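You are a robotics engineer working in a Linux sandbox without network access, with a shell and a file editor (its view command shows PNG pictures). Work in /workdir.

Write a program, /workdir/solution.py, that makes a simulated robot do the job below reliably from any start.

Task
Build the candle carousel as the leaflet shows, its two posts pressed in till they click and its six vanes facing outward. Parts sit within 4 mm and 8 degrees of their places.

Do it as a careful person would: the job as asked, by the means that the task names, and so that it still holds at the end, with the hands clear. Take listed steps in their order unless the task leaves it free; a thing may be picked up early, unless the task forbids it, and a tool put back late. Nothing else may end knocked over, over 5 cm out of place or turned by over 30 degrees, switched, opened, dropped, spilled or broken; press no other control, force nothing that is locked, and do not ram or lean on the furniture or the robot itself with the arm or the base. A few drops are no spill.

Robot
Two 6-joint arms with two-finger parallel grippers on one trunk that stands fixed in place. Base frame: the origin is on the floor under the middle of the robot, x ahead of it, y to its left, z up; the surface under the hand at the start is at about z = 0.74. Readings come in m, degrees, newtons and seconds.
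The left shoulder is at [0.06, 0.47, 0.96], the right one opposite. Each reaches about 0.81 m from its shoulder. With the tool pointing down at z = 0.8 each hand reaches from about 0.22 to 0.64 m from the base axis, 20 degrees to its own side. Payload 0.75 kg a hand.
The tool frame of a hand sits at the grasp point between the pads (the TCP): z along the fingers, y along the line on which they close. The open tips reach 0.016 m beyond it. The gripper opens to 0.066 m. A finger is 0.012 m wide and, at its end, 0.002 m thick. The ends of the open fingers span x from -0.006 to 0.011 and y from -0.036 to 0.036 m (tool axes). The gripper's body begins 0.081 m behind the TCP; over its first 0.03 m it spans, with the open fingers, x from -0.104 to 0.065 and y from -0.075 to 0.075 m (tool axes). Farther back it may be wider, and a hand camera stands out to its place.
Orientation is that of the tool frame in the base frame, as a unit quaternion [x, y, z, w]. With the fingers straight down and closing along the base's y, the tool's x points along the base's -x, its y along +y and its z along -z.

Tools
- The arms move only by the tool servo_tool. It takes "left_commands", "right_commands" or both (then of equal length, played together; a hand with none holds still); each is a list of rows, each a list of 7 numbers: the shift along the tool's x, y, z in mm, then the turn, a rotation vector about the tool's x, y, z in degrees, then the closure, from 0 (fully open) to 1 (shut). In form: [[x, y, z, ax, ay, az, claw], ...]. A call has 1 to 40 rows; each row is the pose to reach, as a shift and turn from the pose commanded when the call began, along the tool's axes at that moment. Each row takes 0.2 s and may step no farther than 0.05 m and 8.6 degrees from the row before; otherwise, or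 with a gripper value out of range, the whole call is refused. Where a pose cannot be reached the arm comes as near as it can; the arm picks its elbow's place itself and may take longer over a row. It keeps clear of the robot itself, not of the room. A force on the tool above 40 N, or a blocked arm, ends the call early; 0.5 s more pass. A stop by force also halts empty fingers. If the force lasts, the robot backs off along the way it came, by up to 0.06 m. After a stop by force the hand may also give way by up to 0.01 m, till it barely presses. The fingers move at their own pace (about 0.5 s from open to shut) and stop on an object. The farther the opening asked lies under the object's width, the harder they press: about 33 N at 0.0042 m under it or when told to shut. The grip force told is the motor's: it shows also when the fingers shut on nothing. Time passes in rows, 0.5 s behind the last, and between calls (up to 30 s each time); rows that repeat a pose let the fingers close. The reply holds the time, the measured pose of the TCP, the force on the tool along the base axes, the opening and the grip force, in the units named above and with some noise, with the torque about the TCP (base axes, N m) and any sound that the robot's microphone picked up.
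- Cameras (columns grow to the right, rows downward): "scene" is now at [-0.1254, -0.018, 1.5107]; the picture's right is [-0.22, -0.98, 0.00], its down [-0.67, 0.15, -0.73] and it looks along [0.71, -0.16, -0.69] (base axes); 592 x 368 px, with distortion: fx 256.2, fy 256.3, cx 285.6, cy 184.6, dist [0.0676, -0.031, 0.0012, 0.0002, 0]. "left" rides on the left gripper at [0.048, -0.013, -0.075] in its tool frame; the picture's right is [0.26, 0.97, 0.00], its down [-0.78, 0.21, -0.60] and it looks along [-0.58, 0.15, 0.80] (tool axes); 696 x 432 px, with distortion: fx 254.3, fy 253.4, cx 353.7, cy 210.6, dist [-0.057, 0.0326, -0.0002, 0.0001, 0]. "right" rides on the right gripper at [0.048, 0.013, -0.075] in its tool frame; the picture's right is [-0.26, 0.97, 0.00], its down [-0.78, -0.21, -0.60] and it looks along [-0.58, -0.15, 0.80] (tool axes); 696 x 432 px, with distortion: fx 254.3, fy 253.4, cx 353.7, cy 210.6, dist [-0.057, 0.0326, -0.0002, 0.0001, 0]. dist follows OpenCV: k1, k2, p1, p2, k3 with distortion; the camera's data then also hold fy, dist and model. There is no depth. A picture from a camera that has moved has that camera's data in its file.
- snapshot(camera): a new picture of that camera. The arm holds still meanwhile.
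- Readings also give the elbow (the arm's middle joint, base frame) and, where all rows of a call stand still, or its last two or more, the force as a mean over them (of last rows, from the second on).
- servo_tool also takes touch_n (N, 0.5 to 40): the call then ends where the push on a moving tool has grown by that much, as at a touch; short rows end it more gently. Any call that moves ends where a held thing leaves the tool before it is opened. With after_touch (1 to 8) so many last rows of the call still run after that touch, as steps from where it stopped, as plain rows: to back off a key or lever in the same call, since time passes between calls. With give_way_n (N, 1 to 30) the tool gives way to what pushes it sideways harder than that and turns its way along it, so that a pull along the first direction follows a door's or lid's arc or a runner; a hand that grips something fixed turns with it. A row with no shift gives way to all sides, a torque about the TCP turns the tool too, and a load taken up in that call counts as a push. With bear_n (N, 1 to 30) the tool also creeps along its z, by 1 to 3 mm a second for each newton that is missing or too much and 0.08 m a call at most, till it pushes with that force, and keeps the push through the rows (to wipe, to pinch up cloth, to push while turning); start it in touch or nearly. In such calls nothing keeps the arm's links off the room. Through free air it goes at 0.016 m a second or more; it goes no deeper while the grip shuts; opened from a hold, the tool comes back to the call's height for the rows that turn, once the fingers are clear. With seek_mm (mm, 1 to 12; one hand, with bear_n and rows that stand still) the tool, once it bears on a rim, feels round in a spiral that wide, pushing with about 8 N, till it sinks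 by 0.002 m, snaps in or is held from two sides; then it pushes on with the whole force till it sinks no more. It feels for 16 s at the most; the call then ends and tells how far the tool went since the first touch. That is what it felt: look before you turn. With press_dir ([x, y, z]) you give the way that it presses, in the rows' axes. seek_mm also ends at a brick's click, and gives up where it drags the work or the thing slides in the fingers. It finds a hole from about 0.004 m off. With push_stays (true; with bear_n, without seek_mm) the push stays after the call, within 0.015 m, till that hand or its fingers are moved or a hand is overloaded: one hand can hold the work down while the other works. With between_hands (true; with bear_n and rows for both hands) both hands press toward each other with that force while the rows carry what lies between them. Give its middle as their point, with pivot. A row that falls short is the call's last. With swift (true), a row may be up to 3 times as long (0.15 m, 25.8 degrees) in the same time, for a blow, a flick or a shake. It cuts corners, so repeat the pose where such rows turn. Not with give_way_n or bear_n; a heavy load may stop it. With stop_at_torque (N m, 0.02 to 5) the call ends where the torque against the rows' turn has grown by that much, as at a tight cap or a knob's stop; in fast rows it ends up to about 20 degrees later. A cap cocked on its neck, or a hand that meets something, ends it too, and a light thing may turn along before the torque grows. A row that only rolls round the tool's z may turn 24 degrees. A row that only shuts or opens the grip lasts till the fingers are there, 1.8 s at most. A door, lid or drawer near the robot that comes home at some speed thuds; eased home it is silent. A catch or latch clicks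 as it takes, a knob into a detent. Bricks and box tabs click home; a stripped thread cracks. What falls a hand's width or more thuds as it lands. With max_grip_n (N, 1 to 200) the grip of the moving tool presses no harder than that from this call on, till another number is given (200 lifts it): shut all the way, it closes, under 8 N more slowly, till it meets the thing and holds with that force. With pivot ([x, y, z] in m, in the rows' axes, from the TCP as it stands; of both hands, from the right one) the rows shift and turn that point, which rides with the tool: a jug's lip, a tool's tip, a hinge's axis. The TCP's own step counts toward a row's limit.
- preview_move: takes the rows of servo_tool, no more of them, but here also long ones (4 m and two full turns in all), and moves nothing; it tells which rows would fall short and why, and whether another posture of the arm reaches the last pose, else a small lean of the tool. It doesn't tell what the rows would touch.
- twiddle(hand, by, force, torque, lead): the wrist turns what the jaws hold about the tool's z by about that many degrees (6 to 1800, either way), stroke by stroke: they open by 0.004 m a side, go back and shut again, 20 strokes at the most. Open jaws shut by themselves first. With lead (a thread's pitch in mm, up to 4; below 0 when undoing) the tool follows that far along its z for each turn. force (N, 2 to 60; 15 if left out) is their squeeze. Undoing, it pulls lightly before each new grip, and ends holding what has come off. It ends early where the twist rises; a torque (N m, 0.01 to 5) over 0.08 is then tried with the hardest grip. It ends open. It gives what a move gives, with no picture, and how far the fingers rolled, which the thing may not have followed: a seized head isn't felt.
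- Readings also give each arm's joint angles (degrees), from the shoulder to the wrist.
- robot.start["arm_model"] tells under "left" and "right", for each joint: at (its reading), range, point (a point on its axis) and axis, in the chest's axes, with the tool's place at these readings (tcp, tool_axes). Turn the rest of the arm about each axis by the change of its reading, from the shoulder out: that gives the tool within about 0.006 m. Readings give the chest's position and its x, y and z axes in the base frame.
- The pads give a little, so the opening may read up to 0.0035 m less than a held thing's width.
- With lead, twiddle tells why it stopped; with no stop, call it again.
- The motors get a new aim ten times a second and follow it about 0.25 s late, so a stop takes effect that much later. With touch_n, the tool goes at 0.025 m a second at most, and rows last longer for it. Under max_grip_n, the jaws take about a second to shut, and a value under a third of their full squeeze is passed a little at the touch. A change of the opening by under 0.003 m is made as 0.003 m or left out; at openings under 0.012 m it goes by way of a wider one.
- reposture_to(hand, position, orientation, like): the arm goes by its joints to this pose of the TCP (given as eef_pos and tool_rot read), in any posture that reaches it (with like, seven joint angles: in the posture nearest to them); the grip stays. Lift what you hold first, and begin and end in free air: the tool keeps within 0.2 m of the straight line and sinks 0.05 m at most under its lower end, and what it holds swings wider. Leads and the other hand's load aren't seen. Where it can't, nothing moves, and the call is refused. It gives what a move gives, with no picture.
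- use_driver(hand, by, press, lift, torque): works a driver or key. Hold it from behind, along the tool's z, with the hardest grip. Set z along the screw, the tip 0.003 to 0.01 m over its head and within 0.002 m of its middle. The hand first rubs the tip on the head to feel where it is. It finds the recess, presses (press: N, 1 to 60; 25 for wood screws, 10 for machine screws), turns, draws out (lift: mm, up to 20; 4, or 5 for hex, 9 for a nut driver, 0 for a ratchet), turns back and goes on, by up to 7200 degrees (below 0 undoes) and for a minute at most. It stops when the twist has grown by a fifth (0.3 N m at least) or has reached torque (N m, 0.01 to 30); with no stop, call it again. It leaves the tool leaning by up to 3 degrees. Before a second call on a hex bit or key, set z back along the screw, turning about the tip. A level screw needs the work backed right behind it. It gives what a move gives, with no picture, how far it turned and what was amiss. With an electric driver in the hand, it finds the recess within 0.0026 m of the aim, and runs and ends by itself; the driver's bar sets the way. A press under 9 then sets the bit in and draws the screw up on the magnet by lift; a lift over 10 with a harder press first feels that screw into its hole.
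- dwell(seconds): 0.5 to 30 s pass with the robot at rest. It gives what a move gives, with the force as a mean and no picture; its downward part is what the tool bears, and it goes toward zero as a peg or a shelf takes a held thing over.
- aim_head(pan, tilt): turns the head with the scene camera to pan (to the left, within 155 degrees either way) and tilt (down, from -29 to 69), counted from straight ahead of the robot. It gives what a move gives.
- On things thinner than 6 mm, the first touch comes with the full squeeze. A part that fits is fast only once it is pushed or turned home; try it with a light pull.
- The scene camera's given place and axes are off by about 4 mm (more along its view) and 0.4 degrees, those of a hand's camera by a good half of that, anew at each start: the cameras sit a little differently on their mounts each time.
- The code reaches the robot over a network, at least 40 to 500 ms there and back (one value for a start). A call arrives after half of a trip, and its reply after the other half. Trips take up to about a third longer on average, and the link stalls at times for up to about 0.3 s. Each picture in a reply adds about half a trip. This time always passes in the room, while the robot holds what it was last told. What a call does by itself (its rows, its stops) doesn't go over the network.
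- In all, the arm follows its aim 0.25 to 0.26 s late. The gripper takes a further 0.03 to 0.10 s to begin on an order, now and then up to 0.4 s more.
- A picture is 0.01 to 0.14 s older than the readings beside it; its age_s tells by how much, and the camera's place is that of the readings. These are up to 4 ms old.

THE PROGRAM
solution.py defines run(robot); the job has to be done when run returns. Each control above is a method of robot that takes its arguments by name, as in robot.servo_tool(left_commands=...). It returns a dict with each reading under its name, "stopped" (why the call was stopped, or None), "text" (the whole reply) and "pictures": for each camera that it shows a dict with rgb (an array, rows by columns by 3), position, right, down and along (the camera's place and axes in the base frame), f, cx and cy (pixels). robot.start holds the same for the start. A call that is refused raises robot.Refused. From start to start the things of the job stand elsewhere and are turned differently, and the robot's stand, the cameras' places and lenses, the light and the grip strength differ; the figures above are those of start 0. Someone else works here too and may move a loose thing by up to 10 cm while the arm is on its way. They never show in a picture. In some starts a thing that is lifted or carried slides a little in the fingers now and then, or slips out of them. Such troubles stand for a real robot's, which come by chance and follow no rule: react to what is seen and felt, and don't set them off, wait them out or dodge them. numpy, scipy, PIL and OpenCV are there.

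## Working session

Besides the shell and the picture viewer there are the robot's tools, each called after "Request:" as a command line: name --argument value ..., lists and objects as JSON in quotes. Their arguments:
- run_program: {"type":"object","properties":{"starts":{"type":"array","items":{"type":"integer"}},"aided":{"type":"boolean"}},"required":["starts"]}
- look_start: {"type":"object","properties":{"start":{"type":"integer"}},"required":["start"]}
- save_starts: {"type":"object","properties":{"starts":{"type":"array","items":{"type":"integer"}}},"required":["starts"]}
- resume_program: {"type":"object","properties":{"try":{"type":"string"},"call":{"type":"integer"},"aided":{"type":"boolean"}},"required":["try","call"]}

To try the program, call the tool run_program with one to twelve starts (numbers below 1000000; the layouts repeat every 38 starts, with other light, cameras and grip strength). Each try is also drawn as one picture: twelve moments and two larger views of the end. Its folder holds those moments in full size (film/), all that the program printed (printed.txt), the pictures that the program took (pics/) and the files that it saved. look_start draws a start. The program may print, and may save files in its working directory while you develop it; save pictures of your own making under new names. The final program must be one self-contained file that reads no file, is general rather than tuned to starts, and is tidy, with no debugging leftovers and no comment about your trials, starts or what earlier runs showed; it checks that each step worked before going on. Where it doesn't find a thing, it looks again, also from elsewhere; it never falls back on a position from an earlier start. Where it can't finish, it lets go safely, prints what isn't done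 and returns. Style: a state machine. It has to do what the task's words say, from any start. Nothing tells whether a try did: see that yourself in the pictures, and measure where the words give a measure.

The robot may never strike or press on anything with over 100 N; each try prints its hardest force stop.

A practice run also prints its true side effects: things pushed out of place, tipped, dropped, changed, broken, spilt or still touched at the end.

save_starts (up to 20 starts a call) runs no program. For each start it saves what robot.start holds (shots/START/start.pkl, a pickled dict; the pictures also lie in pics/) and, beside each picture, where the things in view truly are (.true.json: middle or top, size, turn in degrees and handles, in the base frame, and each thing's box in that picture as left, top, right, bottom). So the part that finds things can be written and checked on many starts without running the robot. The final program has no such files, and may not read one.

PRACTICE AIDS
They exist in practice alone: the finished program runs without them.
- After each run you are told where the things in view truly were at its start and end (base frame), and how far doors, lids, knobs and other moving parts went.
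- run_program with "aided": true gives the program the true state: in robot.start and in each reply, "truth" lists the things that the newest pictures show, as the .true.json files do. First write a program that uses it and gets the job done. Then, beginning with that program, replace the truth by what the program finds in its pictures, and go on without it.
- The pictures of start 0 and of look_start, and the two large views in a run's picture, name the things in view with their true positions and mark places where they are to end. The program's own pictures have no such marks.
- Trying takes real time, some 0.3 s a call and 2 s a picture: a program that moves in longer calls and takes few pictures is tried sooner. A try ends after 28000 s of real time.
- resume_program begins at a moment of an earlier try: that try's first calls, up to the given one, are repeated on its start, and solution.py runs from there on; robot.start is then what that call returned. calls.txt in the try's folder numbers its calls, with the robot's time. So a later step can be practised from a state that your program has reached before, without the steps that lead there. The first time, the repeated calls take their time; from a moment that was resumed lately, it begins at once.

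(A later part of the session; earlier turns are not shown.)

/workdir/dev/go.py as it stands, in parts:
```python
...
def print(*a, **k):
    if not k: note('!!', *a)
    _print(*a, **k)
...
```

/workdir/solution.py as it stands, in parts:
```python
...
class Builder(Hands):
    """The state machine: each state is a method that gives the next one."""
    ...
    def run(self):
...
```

```bash
cd /workdir; cat src/i_job.py
```

```text
# ----------------------------------------------------------------------------- the job

# A place in the carousel: the kind of part, what it rides on, its pose there and how deep it goes in.
Seat = collections.namedtuple("Seat", "number kind parent T depth")
Goal = collections.namedtuple("Goal", "T cost obstacles spin")
Picking = collections.namedtuple("Picking", "cost part arm grasp G width")
FOOT = np.vstack([TURNS[::4, :3, 0] * r + Z * z for r, z in ((5, 1), (5, 9), (14, 6))]) * MM  # points round a part's foot
MOST_SETBACKS = 16  # in one step
MOST_STATES = 600   # in the whole job


def seats():
    """The carousel's places, in the leaflet's order."""
    places = [("tealight", "base", (*at, 12), 0, 5) for at in RECESSES]
    places += [("post", "base", (*at, 5.3), 0, 11.7) for at in POST_HOLES[::-1]]
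    places += [("rotor", "base", (0, 0, 3), 90, 14)]
    places += [("tree", "rotor", (*at, DISC_TOP - 6.2), 0, 6.2) for at in TREE_HOLES]
    places += [("bridge", "base", (0, 0, 123), 0, 10.8), ("hub", "base", (0, 0, 143), 90, 19)]
    places += [("vane", "hub", turn(Z, spin * DEG) @ (VANE_RING, 0, HUB_TOP - 15.1), spin, 15.1) for spin in range(0, 360, 60)]
    return [Seat(n, kind, parent, pose(turn(Z, spin * DEG), np.array(at) * MM), depth * MM)
            for n, (kind, parent, at, spin, depth) in enumerate(places)]


SEATS = seats()


def top_of(part):
    return apply(part.T, Z * part.shape.high[2])


class Builder(Hands):
    """The state machine: each state is a method that gives the next one."""

    def __init__(self, robot):
        super().__init__(robot)
        self.located = False
        self.kind = None    # of the leaflet's step at hand
        self.target = None  # the seat that the held part is to go in, and its turn there
        self.turnings = collections.Counter()
        self.state, self.states = "choose", 0

    def built(self, kind):
        return [part for part in self.parts if part.kind == kind and part.seat]

    def loose(self, kind):
        return [part for part in self.parts if part.kind == kind and not part.seat]

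    def distance_to(self, part):
        """How far a part lies from the base's middle; the nearer it is, the more what is built will hem it in."""
        return norm((apply(part.T, part.shape.middle) - self.base.T[:3, 3])[:2])

    def due(self):
        """The loose parts of the step at hand; those that lie on the base come first."""
        parts = self.loose(self.kind)
        return [part for part in parts if self.distance_to(part) < 0.09] or parts

    def open_seats(self, kind):
        taken = [part.seat.number for part in self.built(kind)]
        return [seat for seat in SEATS if seat.kind == kind and seat.number not in taken]

    def parent_of(self, seat):
        return self.base if seat.parent == "base" else self.built(seat.parent)[0]

    def home(self, seat):
        return self.parent_of(seat).T @ seat.T

    def holder(self):
        return next((arm for arm in self.arms if arm.held), None)

    def askew(self, kind, T):
        """How far the rotor or the hub is turned from the way the leaflet shows it."""
        return wrapped(yaw_of(T) - yaw_of(self.base.T) - 90 * DEG, PERIODS[kind])

    def drift(self, part):
        """How far the hub stands beside the base's axis, as it does when the posts lean."""
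        return (part.T - self.base.T)[:3, 3] * [1, 1, 0] * (part.kind == "hub")

    def crooked(self, spin, shift):
        """The rotor and the hub, if they bear all their parts and a turn or a shift puts those off by so many mm."""
        return [part for kind, riding, radius in (("rotor", "tree", 29), ("hub", "vane", 60)) for part in self.built(kind)
                if (abs(self.askew(kind, part.T)) * radius > spin or norm(self.drift(part)) > shift * MM)
                and not self.open_seats(riding)]

    def to_align(self):
        """The rotor or the hub, if it is worth setting straight; less is asked once that has been tried a few times."""
        return next((part for most, limits in ((3, (2, 2.8)), (8, (3, 3.5))) for part in self.crooked(*limits)
                     if self.turnings[part.kind] < most), None)

    def sits(self, part, seat, leeway=1.0):
        """Whether a part lies in a seat, but for a turn that leaves it looking the same."""
        off = gap(inv(self.home(seat)) @ part.T, np.eye(4)) / leeway
        if norm(off[:3]) < 0.02: note("  seated", part.kind, off / U * leeway)
        above = 7 * MM if part.kind == "post" else 3.2 * MM
        beside = 7 * MM if part.kind in ("bridge", "hub") else 4.5 * MM
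        tilt = angle(part.T[:3, 2], self.home(seat)[:3, 2]) / leeway
        turned = norm(off[3:]) if part.kind == "vane" else 0
        return norm(off[:2]) < beside and -4 * MM < off[2] < above and tilt < 7 * DEG and turned < 20 * DEG

    def vacant(self, kind):
        """The open seats that are there already."""
        return [seat for seat in self.open_seats(kind) if seat.parent == "base" or self.built(seat.parent)]

    def engage(self, part, seat):
        """Takes the rotor or the hub to be turned so that a seat lies where a part has gone into it."""
        parent = self.parent_of(seat)
        here, there = apply(inv(parent.T), part.T[:3, 3]), seat.T[:3, 3]
        by = wrapped(np.arctan2(here[1], here[0]) - np.arctan2(there[1], there[0]), 2 * np.pi)
        inside = abs(norm(here[:2]) - norm(there[:2])) < 3 * MM and -5 * MM < here[2] - there[2] < seat.depth - 3.5 * MM
        if parent.kind in PERIODS and inside and 5 * DEG < abs(by) < 28 * DEG:
            note("    engaged", by / DEG)
            self.spin(parent, by)

    def attach(self, part, seat):
        part.seat, part.parent = seat, self.parent_of(seat)
        part.local = inv(part.parent.T) @ part.T
        for rotor in self.built("rotor") if part.kind == "bridge" else ():
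            rotor.stance = rotor.seat.T

    def settle(self, part):
        """Counts a part as built in if it lies in an open seat, and else as loose."""
        part.seat = part.parent = None
        for seat in self.vacant(part.kind):
            self.engage(part, seat)
            if self.sits(part, seat):
                self.attach(part, seat)
                return True
        return False

    def likely(self, kind):
        """The poses at which a lost part of a kind is looked for first: where it was, and in or half in its seats."""
        last = [part.T for part in self.lost if part.kind == kind]
        near = [seat for seat in self.vacant(kind) if any(norm((T - self.home(seat))[:3, 3]) < 0.08 for T in last)]
        return last + [self.home(seat) @ pose(p=Z * height) for seat in near for height in np.arange(0, seat.depth, 5 * MM)]

    def start_afresh(self):
        self.setbacks = 0
        for arm in self.arms:
            arm.mishaps = []

    def pegs(self, bridge):
        """The mouth where the tilted bridge meets a post, first with its lower end and then with the other."""
        holes = np.c_[POST_HOLES, (0, 0)] * MM
        tops = np.array(sorted(map(top_of, self.built("post")), key=lambda top: -top @ bridge.T[:3, 1]))
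        levels = (apply(bridge.T, holes) - tops)[:, 2]
        lower = np.argmin(levels)
        k = lower if levels[lower] > -2.5 * MM else 1 - lower
        along = unit((tops[0] - tops[1]) * [1, 1, 0])
        R = np.array([np.cross(along, Z), along, Z]).T @ turn(X, (4 if lower else -4) * DEG)
        return pose(R, tops[k] - R @ holes[k]), holes[k], (9 if k == lower else 5) * MM

    def goals(self, part, may_turn):
        """The poses in which a part could be built in next, some of them only after a turn of what it rides on."""
        vacant, like = self.open_seats(part.kind), SYMMETRY[part.kind]
        parent, found = self.parent_of(vacant[0]), []
        for seat in vacant:
            for spin in np.arange(-150, 181, 30) * DEG if may_turn and parent.kind in PERIODS else [0.0]:
                if spin and abs(spin) > PERIODS[parent.kind] / 2 + 31 * DEG and len(vacant) > 1:
                    continue
                T, obstacles = self.home(seat) @ like, self.things(part)
                cost = 1.5 * (np.abs(self.askew(part.kind, T)) > 10 * DEG) if part.kind in PERIODS else np.zeros(len(T))
                if spin:
                    turned, members = about(parent.T[:3, 3], turn(parent.T[:3, 2], spin)), [parent, *self.riders(parent)]
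                    obstacles = self.things(part, *members) + [Body(body.shape, turned @ body.T) for body in members]
                    T, cost = turned @ T, cost + 2 + abs(spin) + 0.5 * (abs(self.askew(parent.kind, turned @ parent.T)) > 0.2)
                found.append((seat, Goal(T, cost, obstacles, spin)))
        return found

    def endings(self, arm, grasps, goals, short=0.0):
        """The cost of each grasp (rows) for each pose of each goal (columns)."""
        return np.hstack([reaching(arm, shifted(goal.T, short * Z), grasps, Z * (seat.depth + 0.02), goal.obstacles, 1.8)
                          + goal.cost for seat, goal in goals])

    def prospects(self, kind, goals):
        """For each arm and grasp, the least cost of getting the part built in, and the goal where it then goes."""
        grasps, pairs = GRASPS[kind], pairings(kind)[0].min(2)
        firm = Grasp(*(values[grasps.firm] for values in grasps))
        cost, where = np.full((2, len(grasps.T)), np.inf), np.zeros((2, len(grasps.T)), int)
        for a, arm in enumerate(self.arms):
            endings = self.whim(self.endings(arm, firm, goals))
            cost[a, grasps.firm], where[a, grasps.firm] = endings.min(1), endings.argmin(1) // len(SYMMETRY[kind])
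        cost += grasps.cost
        for _ in range(3):
            passed = HANDOVER + grasps.cost[:, None] + pairs + cost[::-1, None]
            better = passed.min(2) < cost
            where = np.where(better, np.take_along_axis(where[::-1], passed.argmin(2), 1), where)
            cost = np.minimum(cost, passed.min(2))
        return cost, where

    def taking(self, part, *without):
        """The cost of each arm's grasps on a loose part, at each of its like turns; the fingers may brush the mat."""
        places, obstacles = shifted(part.T, 1.5 * MM * Z) @ SYMMETRY[part.kind], self.things(part, *without)
        return np.array([reaching(arm, places, GRASPS[part.kind], RISE, obstacles) for arm in self.arms])

    def picking(self, part, later):
        """The best way to pick a part up, given what each arm's grasps cost later on."""
        grasps, spins = GRASPS[part.kind], SYMMETRY[part.kind]
        cost = self.whim(self.taking(part) + later[..., None])
        a, i, k = np.unravel_index(np.argmin(cost), cost.shape)
        return Picking(cost[a, i, k], part, a, i, spins[k] @ grasps.T[i], grasps.width[i])

    # ------------------------------------------------------------------------- the states

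    def choose(self):
        """Finds what is to be done next."""
        self.carry()
        self.kind = next((kind for kind in COUNTS if self.open_seats(kind)), None)
        if not self.located:
            return "look_round"
        if self.holder():
            return "deliver" if self.holder().held.kind == self.kind else "set_down"
        if self.lost:
            return "seek"
        if not all(post.clicked for post in self.built("post")):
            return "click"
        if self.kind is None:
            return "inspect"
        if self.kind == "bridge" and self.to_align() and self.setbacks < 3:
            return "align"
        return "fetch" if self.loose(self.kind) else "take_stock"

    def look_round(self):
        for arm in self.arms:
            arm.follow([arm.rest])
        for pan, tilt in ((0, 52), (-10, 46), (10, 56)):
            self.robot.aim_head(pan=pan, tilt=tilt)
            self.located = self.find_kit()
            if self.located:
                return "choose"
        raise Trouble("the mat with the base is not in sight")

    def take_stock(self):
        """Looks over the whole bench for the parts that are not known."""
        views, spots = [], grid((0.24, 0.04), (0.42, 0.04), (0, 1))
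        spots = spots[LEAFLET.distance(spots + Z * 0.015, 0.01) > 0]
        for count, distances, least in ((9, (0.22, 0.27), CLEAR), (4, (0.18, 0.24), max(0.5 - 0.03 * self.setbacks, 0.4))):
            for arm in self.arms:
                self.park(arm.other)
                self.reopen(arm, FULL_OPENING)
                self.tour(arm, spots[spots[:, 1] * SHOULDERS[arm.side][1] > -0.01] + Z * 0.015, distances, count, views)
            kinds = sorted(COUNTS, key=lambda kind: kind not in ("post", "tree", "bridge"))
            if self.search(kinds, views, spots, self.likely, least):
                break
        note([(p.kind, np.rint(p.T[:3, 3] / MM).tolist()) for p in self.parts])
        self.unknown, self.lost, self.kit.shape = [], [], BENCH
        for part in [part for kind in COUNTS for part in self.loose(kind)]:
            self.settle(part)
        if self.open_seats(self.kind) and not self.loose(self.kind):
            raise Trouble(f"a {self.kind} is not found")
        return "choose"

    def seek(self):
        """Looks for a lost part round where it was last seen, and else all over the bench."""
        lost = self.lost[-1]
        near = apply(lost.T, lost.shape.middle) * [1, 1, 0]
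        views, spots = [], near + grid((0.12, 0.04), (0.12, 0.04), (0, 1))
        for arm, least in zip(sorted(self.arms, key=lambda arm: norm(arm.stand[:3, 3] - near)), (CLEAR, 0.5)):
            self.park(arm.other)
            self.reopen(arm, FULL_OPENING)
            self.tour(arm, spots + Z * 0.015, (0.18, 0.24), 4, views)
            self.survey(views, self.built("rotor") + self.built("hub"))
            if self.search([lost.kind], views, spots, self.likely, least):
                note("  found", self.parts[-1].T[:3, 3] / MM, self.parts[-1].T[:3, 2], lost.T[:3, 3] / MM)
                self.lost = [part for part in self.lost if part.kind != lost.kind]
                for part in self.loose(lost.kind):
                    self.settle(part)
                return "choose"
        return "take_stock"

    def fetch(self):
        """Picks up the part that is easiest to build in, or first turns what it is to ride on."""
        parts = self.due()
        goals = self.goals(parts[0], may_turn=True)
        later, where = self.prospects(self.kind, goals)
        later = np.minimum(later, 40 + GRASPS[self.kind].cost)
        best = min((self.picking(part, later) for part in parts),
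                   key=lambda picking: picking.cost + 100 * min(self.distance_to(picking.part), 0.16))
        note("fetch", self.kind, self.arms[best.arm].side, best.cost, best.part.T[:3, 3] / MM, apply(best.G, TIP) / MM, best.G[:3, 2], (best.part.T @ best.G)[:3, 2])
        if not np.isfinite(best.cost):
            return "make_way"
        seat, goal = goals[where[best.arm, best.grasp]]
        if goal.spin and best.cost < 40:
            self.revolve(self.parent_of(seat), goal.spin)
            return "choose"
        self.pick(self.arms[best.arm], best.part, best.G, best.width)
        return "deliver"

    def make_way(self):
        """Picks up a loose part that keeps the hands from the one that is due, to put it aside."""
        options = [(np.inf, ())]
        for part in self.due():
            near = [other for other in self.parts if not other.seat and other is not part]
            near.sort(key=lambda other: norm((other.T - part.T)[:2, 3]))
            for blockers in (some for n in (1, 2, 4) for some in itertools.combinations(near[:4], n)):
                options.append((self.taking(part, *blockers).min() + 6 * len(blockers), blockers))
        pickings = []
        for blocker in min(options, key=lambda option: option[0])[1]:
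            grasps, places = GRASPS[blocker.kind], self.resting_places(blocker)
            places = places[::1 + len(places) // 60]
            later = [reaching(arm, places, grasps, RISE, self.things(blocker)).min(1, initial=np.inf) for arm in self.arms]
            pickings.append(self.picking(blocker, grasps.cost + later))
        best = min(pickings, key=lambda picking: picking.cost, default=None)
        if best is None or not np.isfinite(best.cost) or self.setbacks % 4 == 3:
            return "prise"
        note("aside", best.part.kind, self.arms[best.arm].side, best.cost, best.part.T[:3, 3] / MM, apply(best.G, TIP) / MM, best.G[:3, 2])
        self.pick(self.arms[best.arm], best.part, best.G, best.width)
        self.setbacks += 1
        return "set_down"

    def prise(self):
        """Picks up a part that no hand reaches squarely, with a hand that stands askew on it."""
        parts, grasps, options = self.due(), GRASPS[self.kind], []
        later = np.minimum(self.prospects(self.kind, self.goals(parts[0], may_turn=True))[0], 15 + grasps.cost)
        for part, (arm, costs) in itertools.product(parts, zip(self.arms, later)):
            ways, square, i = slanted(arm, part, self.chance)
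            if len(i):
                cost = reaching(arm, shifted(part.T, 1.5 * MM * Z)[None], ways, RISE, self.things(part))[:, 0]
                cost = self.whim(cost + ways.cost + 0.3 * costs[i])
                n = np.argmin(cost)
                options.append((cost[n], arm, part, square[n], grasps.width[i[n]], (ways.T[n], ways.width[n])))
        cost, *how = min(options, key=lambda option: option[0], default=[np.inf])
        if not np.isfinite(cost):
            raise Trouble(f"no hand reaches a {self.kind}")
        note("fetch", self.kind, how[0].side, cost, how[1].T[:3, 3] / MM, apply(how[2], TIP) / MM, how[2][:3, 2], (how[1].T @ how[2])[:3, 2], "ASKEW", gap(inv(how[2]) @ how[4][0], np.eye(4))[3:] / DEG)
        self.pick(*how)
        return "deliver"

    def set_down(self):
        if not self.lay_down(self.holder()):
            self.shed(self.holder())
        return "choose"

    def deliver(self):
        """Builds the held part in; or has the other hand turn its seat nearer, or take it over; or puts it down."""
        arm = self.holder()
        part, grasps = arm.held, GRASPS[arm.held.kind]
        goals, held = self.goals(part, may_turn=self.setbacks < 6), one_grasp(inv(part.grasp), part.width)
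        direct = self.whim(self.endings(arm, held, goals, 2 * MM)[0])
        direct += np.inf if part.width < 0.005 or part.failures > 2 else 0
        others = pairings(part.kind)[1][None] @ grasps.T[:, None]
        passed = np.full(others.shape[:2], np.inf)
        if direct.min() > HANDOVER and part.kind != "tealight":
            later = self.prospects(part.kind, goals)[0][self.arms.index(arm.other)]
            passed = self.whim(HANDOVER + later[:, None] + meeting(held.T[0], part.width, others, grasps.width[:, None]))
        note("deliver", direct.min(), passed.min())
        if min(direct.min(), passed.min()) > 30:
            self.setbacks += 1
            return "set_down"
        if passed.min() < direct.min():
            i, k = np.unravel_index(np.argmin(passed), passed.shape)
            self.hand_over(arm, others[i, k], grasps.width[i])
            return "deliver"
        n, k = divmod(np.argmin(direct), len(SYMMETRY[part.kind]))
        seat, goal = goals[n]
        if goal.spin:
            self.setbacks += 1
            self.revolve(self.parent_of(seat), goal.spin)
            return "deliver"
        self.target = seat, SYMMETRY[part.kind][k]
        return "build_in"

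    def build_in(self):
        """Brings the held part over its place, threads it in, lets go and sees that it sits."""
        arm, (seat, spin) = self.holder(), self.target
        part, parent, clicks = arm.held, self.parent_of(seat), self.clicks()
        watched = [parent] if parent.kind in PERIODS else self.built("rotor")
        planned, on_spindle = self.home(seat) @ spin, part.kind in ("bridge", "hub")

        def home():
            T = self.home(seat) @ spin
            return pose(aligning(planned[:3, 2], T[:3, 2]) @ planned[:3, :3], T[:3, 3]) if part.kind == "tree" else T

        def mouth():
            at = top_of(self.built("rotor")[0]) if on_spindle else apply(home(), Z * seat.depth)
            return pose(home()[:3, :3], at), np.zeros(3), 0.012

        def look():
            self.measure(arm, eyes, watched)
            self.engage(part, seat)

        arm.venture = planned @ inv(part.grasp)
        part.failures += 1
        self.park(arm.other)
        self.travel(arm, arm.solve(mouth()[0] @ pose(p=Z * 0.025) @ inv(part.grasp)))
        if part.kind == "bridge":
            self.find_lean(arm.other, *watched)
        arm.line(mouth()[0] @ pose(p=Z * 0.012) @ inv(part.grasp))
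        arm.relax()
        self.carry()
        marks = apply(mouth()[0], np.vstack([FOOT, np.array(COLOURS[part.kind][1]) * MM]))
        in_the_way = hand_bodies(arm.venture, arm.opening + PLAY, BERTH)
        if on_spindle:
            pegs = [top_of(post) + FOOT[:6] for post in self.built("post") if part.kind == "bridge"]
            marks = np.vstack([apply(watched[0].T, SPINDLE), *pegs])
            in_the_way.append(Body(part.shape, part.T))
        eyes = self.watch(arm, marks, in_the_way)
        self.enter(arm, look, mouth, 5 if on_spindle else 7)
        if part.kind == "bridge":
            watched = self.built("post")
            arm.line(shifted(self.pegs(part)[0], Z * 0.009) @ inv(part.grasp), speed=0.1)
            arm.relax()
            self.enter(arm, look, lambda: self.pegs(part), 12)
        above = self.push_home(arm, look, home, (3 if part.kind == "post" else 1.3) * MM)
        if above > (5 * MM if part.kind == "post" else 3.2 * MM):
            raise Trouble(f"a {part.kind} sticks on its way in")
        self.let_go(arm, part.width, part)
        part.clicked, part.failures = self.clicks() > clicks, 0
        self.attach(part, seat)
        self.confirm(part, [self.shoot(eye) for eye in eyes], watched + [part] * (part.kind in PERIODS))
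        if not self.settle(part):
            raise Trouble(f"a {part.kind} does not sit in its place")
        self.start_afresh()
        return "choose"

    def click(self):
        """Presses a post home. One that stays silent under the full force twice stands upside down."""
        post = next(post for post in self.built("post") if not post.clicked)
        self.press(post)
        if not post.clicked:
            if post.failures > 1:
                post.T, post.seat, post.parent = pose(post.T[:3, :3] @ turn(X, np.pi), top_of(post)), None, None
            raise Trouble("a post did not click")
        self.start_afresh()
        return "choose"

    def align(self):
        """Sets the rotor or the hub the way the leaflet shows it."""
        part = self.to_align()
        by = -self.askew(part.kind, part.T)
        self.turnings[part.kind] += 1
        covered = part.kind == "rotor" and self.built("vane")
        if not (covered and self.nudge(part, np.clip(by, -35 * DEG, 35 * DEG))):
            self.revolve(part, by, -self.drift(part))
        return "choose"

    def inspect(self):
        """Looks at the finished carousel from all round; what has come out of its place is built in again."""
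        views, (rotor,), (hub,) = [], self.built("rotor"), self.built("hub")
        for arm in self.arms:
            self.park(arm.other)
            self.reopen(arm, FULL_OPENING)
            for kind in ("vane", "tree", "tree"):
                marks = np.vstack([apply(part.T, FOOT[:12] + Z * 0.02) for part in self.built(kind)])
                self.peer(arm, marks, views, [Body(SWEEP, hub.T)])
        for vane in self.built("vane"):
            vane.local = vane.seat.T
        self.survey(views, [hub])
        self.find_turn(rotor, views)
        for part in [part for kind in ("tealight", "tree", "vane") for part in self.built(kind)]:
            self.confirm(part, views)
            if not self.sits(part, part.seat, 1.4):
                part.seat = part.parent = None
        self.carry()
        note("inspected", [(p.kind, (p.T[:3, 3] / MM).round(1).tolist(), round(yaw_of(p.T) / DEG, 1)) for p in (self.base, rotor, hub)])
        if any(map(self.open_seats, COUNTS)):
            self.setbacks += 1
            return "choose"
        return "align" if self.to_align() else "wind_up"

    def undone(self):
        missing = [f"{kind} ({len(self.open_seats(kind))} missing)" for kind in COUNTS if self.open_seats(kind)]
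        silent = ["post (no click)" for post in self.built("post") if not post.clicked]
        return missing + silent + [f"{part.kind} (not straight)" for part in self.crooked(4, 4)]

    def mend(self):
        """Gets the hands clear after a trouble, and sees whether a held part is still there."""
        for arm in self.arms:
            with contextlib.suppress(Trouble):
                arm.relax()
            if arm.held:
                self.check_grip(arm)
            elif arm.claw == 1 and arm.opening > 0.5 * MM:
                arm.grip(arm.opening + PLAY)
        for arm in sorted(self.arms, key=lambda arm: arm.held is not None):
            with contextlib.suppress(Trouble):
                if arm.held and clearance(arm.held.shape, arm.held.T[None], self.things(arm.held), 0.01)[0] < 4 * MM:
                    self.lift(arm, 0.01)
            with contextlib.suppress(Trouble):
                self.retreat(arm)
        arm = self.holder()
        return "examine" if arm and not self.made_out(arm, [self.shoot(arm)]) else "choose"

    def examine(self):
        """Looks at a doubtfully held part in the open, with both cameras."""
        arm = self.holder()
        self.park(arm.other)
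        self.park(arm)
        eyes = self.watch(arm, apply(arm.tool(), TIP) + 3 * FOOT - 0.015 * Z)
        if not self.made_out(arm, [self.shoot(eye) for eye in eyes]):
            self.shed(arm)
        return "choose"

    def wind_up(self):
        """Puts down what is held, takes the hands away and tells what is not done."""
            self.mend()
        for _ in range(3):
                if self.holder():
                    self.set_down()
        for arm in self.arms:
                self.park(arm)
        print("Not done: " + ", ".join(self.undone()) if self.undone() else "The carousel is built.")
        return None

    def run(self):
        while self.state:
            self.states += 1
            for arm in self.arms:
                arm.venture = None
            try:
                self.state = getattr(self, self.state)()
            except Exception as trouble:
                if not isinstance(trouble, Trouble): note(traceback.format_exc())
                print(f"{self.state}: {trouble}")
                for arm in self.arms:
                    arm.mishaps += [] if arm.venture is None else [arm.venture]
                self.setbacks += 1
                self.state = "mend"
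            if self.state and (self.setbacks > MOST_SETBACKS or self.states > MOST_STATES):
                self.state = "wind_up"
            checkpoint(self)
```

```bash
cd /workdir; cat > dev/final.py <<'EOF'
"""Builds the tidy solution.py from src."""
import glob,re,ast
s=''.join(open(f).read().rstrip('\n')+'\n\n\n' for f in sorted(glob.glob('/workdir/src/[a-z]*_*.py'))).rstrip('\n')+'\n'
drop=re.compile(r'\s*(if .*: )?note\(|\s*checkpoint\(self\)|\s*self\.slid \+?= |\s*self\.base_merit = |\s*before = arm\.held\.grasp$')
s=''.join(l for l in s.splitlines(True) if not drop.match(l.rstrip('\n')))
head='''"""Builds the candle carousel as its leaflet shows it.

The parts are found by fitting models of them to the pictures. Each is picked up, passed from hand to hand
if need be, threaded into its place while both hand cameras watch, and looked at again once it is let go.
The state machine is the class Builder at the end of the file.
"""
'''
s=head+s+'\n\ndef run(robot):\n    Builder(robot).run()\n'
compile(s,'s','exec'); open('/workdir/solution.py','w').write(s); print(len(s.splitlines()),'lines')
# names that are stored but never read, and read but never stored
t=ast.parse(s); import builtins
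stored={n.id for n in ast.walk(t) if isinstance(n,ast.Name) and not isinstance(n.ctx,ast.Load)}|{n.name for n in ast.walk(t) if isinstance(n,(ast.FunctionDef,ast.ClassDef))}|{n.arg for n in ast.walk(t) if isinstance(n,ast.arg)}|{(a.asname or a.name) for n in ast.walk(t) if isinstance(n,(ast.Import,ast.ImportFrom)) for a in n.names}|{n.name for n in ast.walk(t) if isinstance(n,ast.ExceptHandler)}
read={n.id for n in ast.walk(t) if isinstance(n,ast.Name) and isinstance(n.ctx,ast.Load)}
attrs={n.attr for n in ast.walk(t) if isinstance(n,ast.Attribute) and isinstance(n.ctx,ast.Load)}
strings={n.value for n in ast.walk(t) if isinstance(n,ast.Constant) and isinstance(n.value,str)}
print('undefined',read-stored-set(dir(builtins)))
print('unused',sorted(stored-read-attrs-strings-{None,'_','__init__','run'}))
print('attrs unread',{n.attr for n in ast.walk(t) if isinstance(n,ast.Attribute) and isinstance(n.ctx,ast.Store)}-attrs)
for f in ast.walk(t):
    if isinstance(f,ast.FunctionDef):
        st={n.id for n in ast.walk(f) if isinstance(n,ast.Name) and isinstance(n.ctx,ast.Store)}; ld={n.id for n in ast.walk(f) if isinstance(n,ast.Name) and isinstance(n.ctx,ast.Load)}
        if st-ld-{'_'}: print('locals unused',f.name,st-ld-{'_'})
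print('longest',sorted(map(len,s.splitlines()))[-8:])
EOF
python dev/final.py; cat dev/rs.py; grep -n "^U\b\|U =" dev/spy.py src/* | head; grep -n "#" solution.py | grep -v "# ----" | cut -c1-190
```

```text
2607 lines
undefined set()
unused ['on_level']
attrs unread set()
longest [125, 125, 125, 126, 127, 127, 128, 129]
"""offline access to a saved state: s=state(run,n)"""
import sys; __name__='p'; exec(open('dev/p1.py').read())
def state(run,n):
    class Up(pickle.Unpickler):
        def persistent_load(s,name): return Fake() if name=='ROBOT' else eval(name,globals())
    return Up(open(f'/workdir/runs/{run}/state_{n:04d}.pkl','rb')).load()
dev/spy.py:3:U = np.array([MM] * 3 + [DEG] * 3)
113:        self.edges = np.zeros((0, 12))  # point, tangent, the two faces' normals
114:        self.limbs = np.zeros((0, 5))   # radius, height, normal (r, z), side
183:        self.spine = self.limbs[::4, :2][self.limbs[::4, 0] < 9 * MM]  # radius and height where it is slender
255:# The world frame lies on the mat under the middle of the base, x toward the leaflet. Sizes in mm.
272:PERIODS = dict(rotor=180 * DEG, hub=60 * DEG)  # the parts that spin, and the turns after which they look the same
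273:RACKED = {  # where the racks hold parts: x, y, z and the turn in degrees
365:SWEEP = turned_shape(20, (104, 14), (104, 38)).done()  # the room that the vanes take as the hub turns
370:              LEAFLET.corners / MM)           # the table, whatever lies beside the mat, and the leaflet's stand
371:HAZE = blocks(corners(-245, 300, -450, 450, 0, 165))  # where parts not yet found may stand
484:        self.screens = []  # the robot's own parts as they stood
645:UNSEEN = 0.3   # the edge strength counted where a picture shows nothing
650:# For each kind: its colour as ranges of log(r/g), log(g/b) and log(brightness), and points that show it.
786:            leaders = np.unique(np.rint(angle(T[order, :3, 2], Z) / (15 * DEG)), return_index=True)[1]  # of each tilt
832:BERTH = 0.017                                                   # the robot's own guard keeps its arms this far apart
833:TIP = np.array([2.0, 0, 16]) * MM                               # the middle of the fingertips in the tool frame
834:STIFFNESS = np.array([140, 280, 400, 85, 130, 85])              # N m a radian
836:SAG = np.array([0, 0.17, 0.1, 0.6, 0.45, 0.6]) * DEG            # for each N m of weight
892:        self.errors = np.zeros(18)  # of the stand, the joints' zeros and the camera's mount
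895:        self.slack = np.zeros(6)    # from -1 to 1: which way each joint's friction is taken up
901:        self.venture = None         # the tool pose that the hand is working toward
902:        self.mishaps = []           # those that came to nothing in the step at hand
1083:PLAY = 0.011  # how much wider than a thing the fingers open
1084:SWAY = 0.025  # how far a slender thing may lean in its hole
1085:SKEW = np.array([2 * MM, 0, 1.5 * MM, 25 * DEG, 10 * DEG, 30 * DEG])  # how far a hand may stand askew on a part
1166:NOTCH = 0.009  # the opening with which the fingertips push a tree along
1270:    trees = [[[q]] for q in ends]  # the ways that lead out from either end
1299:CLEAR = 0.6  # the merit from which a part counts as found beyond doubt
1300:OVERTURNED = about(Z * BLADE_HEIGHT * MM, turn(X, np.pi))  # leaves a vane's blade in place, with the peg on its other side
1307:        self.grasp = None   # its pose in the frame of the tool that holds it
1308:        self.width = None   # where it is held
1309:        self.seat = None    # where it has been built in
1310:        self.parent = None  # the part that it rides on, at the pose `local`
1312:        self.stance = None  # the `local` that it is known to keep, but for its spin
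1314:        self.failures = 0   # of threading it in with the present grasp, or of pressing it home
1324:        self.kit, self.room = Body(KIT, np.eye(4)), Body(ROOM, np.eye(4))  # the kit holds the base till that may shift
1327:        self.lost = []     # parts that are to be looked for, as they were last seen
1329:        self.setbacks = 0  # in the step at hand; they make the choices vary
1654:HANDOVER = 3.0  # what passing a part to the other hand costs, beside awkward postures and narrow room
1656:SPINDLE = np.vstack([TURNS[::6, :3, 0] * 5 + Z * z for z in (140, 150, 160)]) * MM  # points round the rotor's top
1981:        touching = TIP + np.outer(np.clip(-tilts / (16 * DEG), -1, 1), X * 4 * MM)  # the tips' lowest part
2095:# A place in the carousel: the kind of part, what it rides on, its pose there and how deep it goes in.
2099:FOOT = np.vstack([TURNS[::4, :3, 0] * r + Z * z for r, z in ((5, 1), (5, 9), (14, 6))]) * MM  # points round a part's foot
2100:MOST_SETBACKS = 16  # in one step
2101:MOST_STATES = 600   # in the whole job
2129:        self.kind = None    # of the leaflet's step at hand
2130:        self.target = None  # the seat that the held part is to go in, and its turn there
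```

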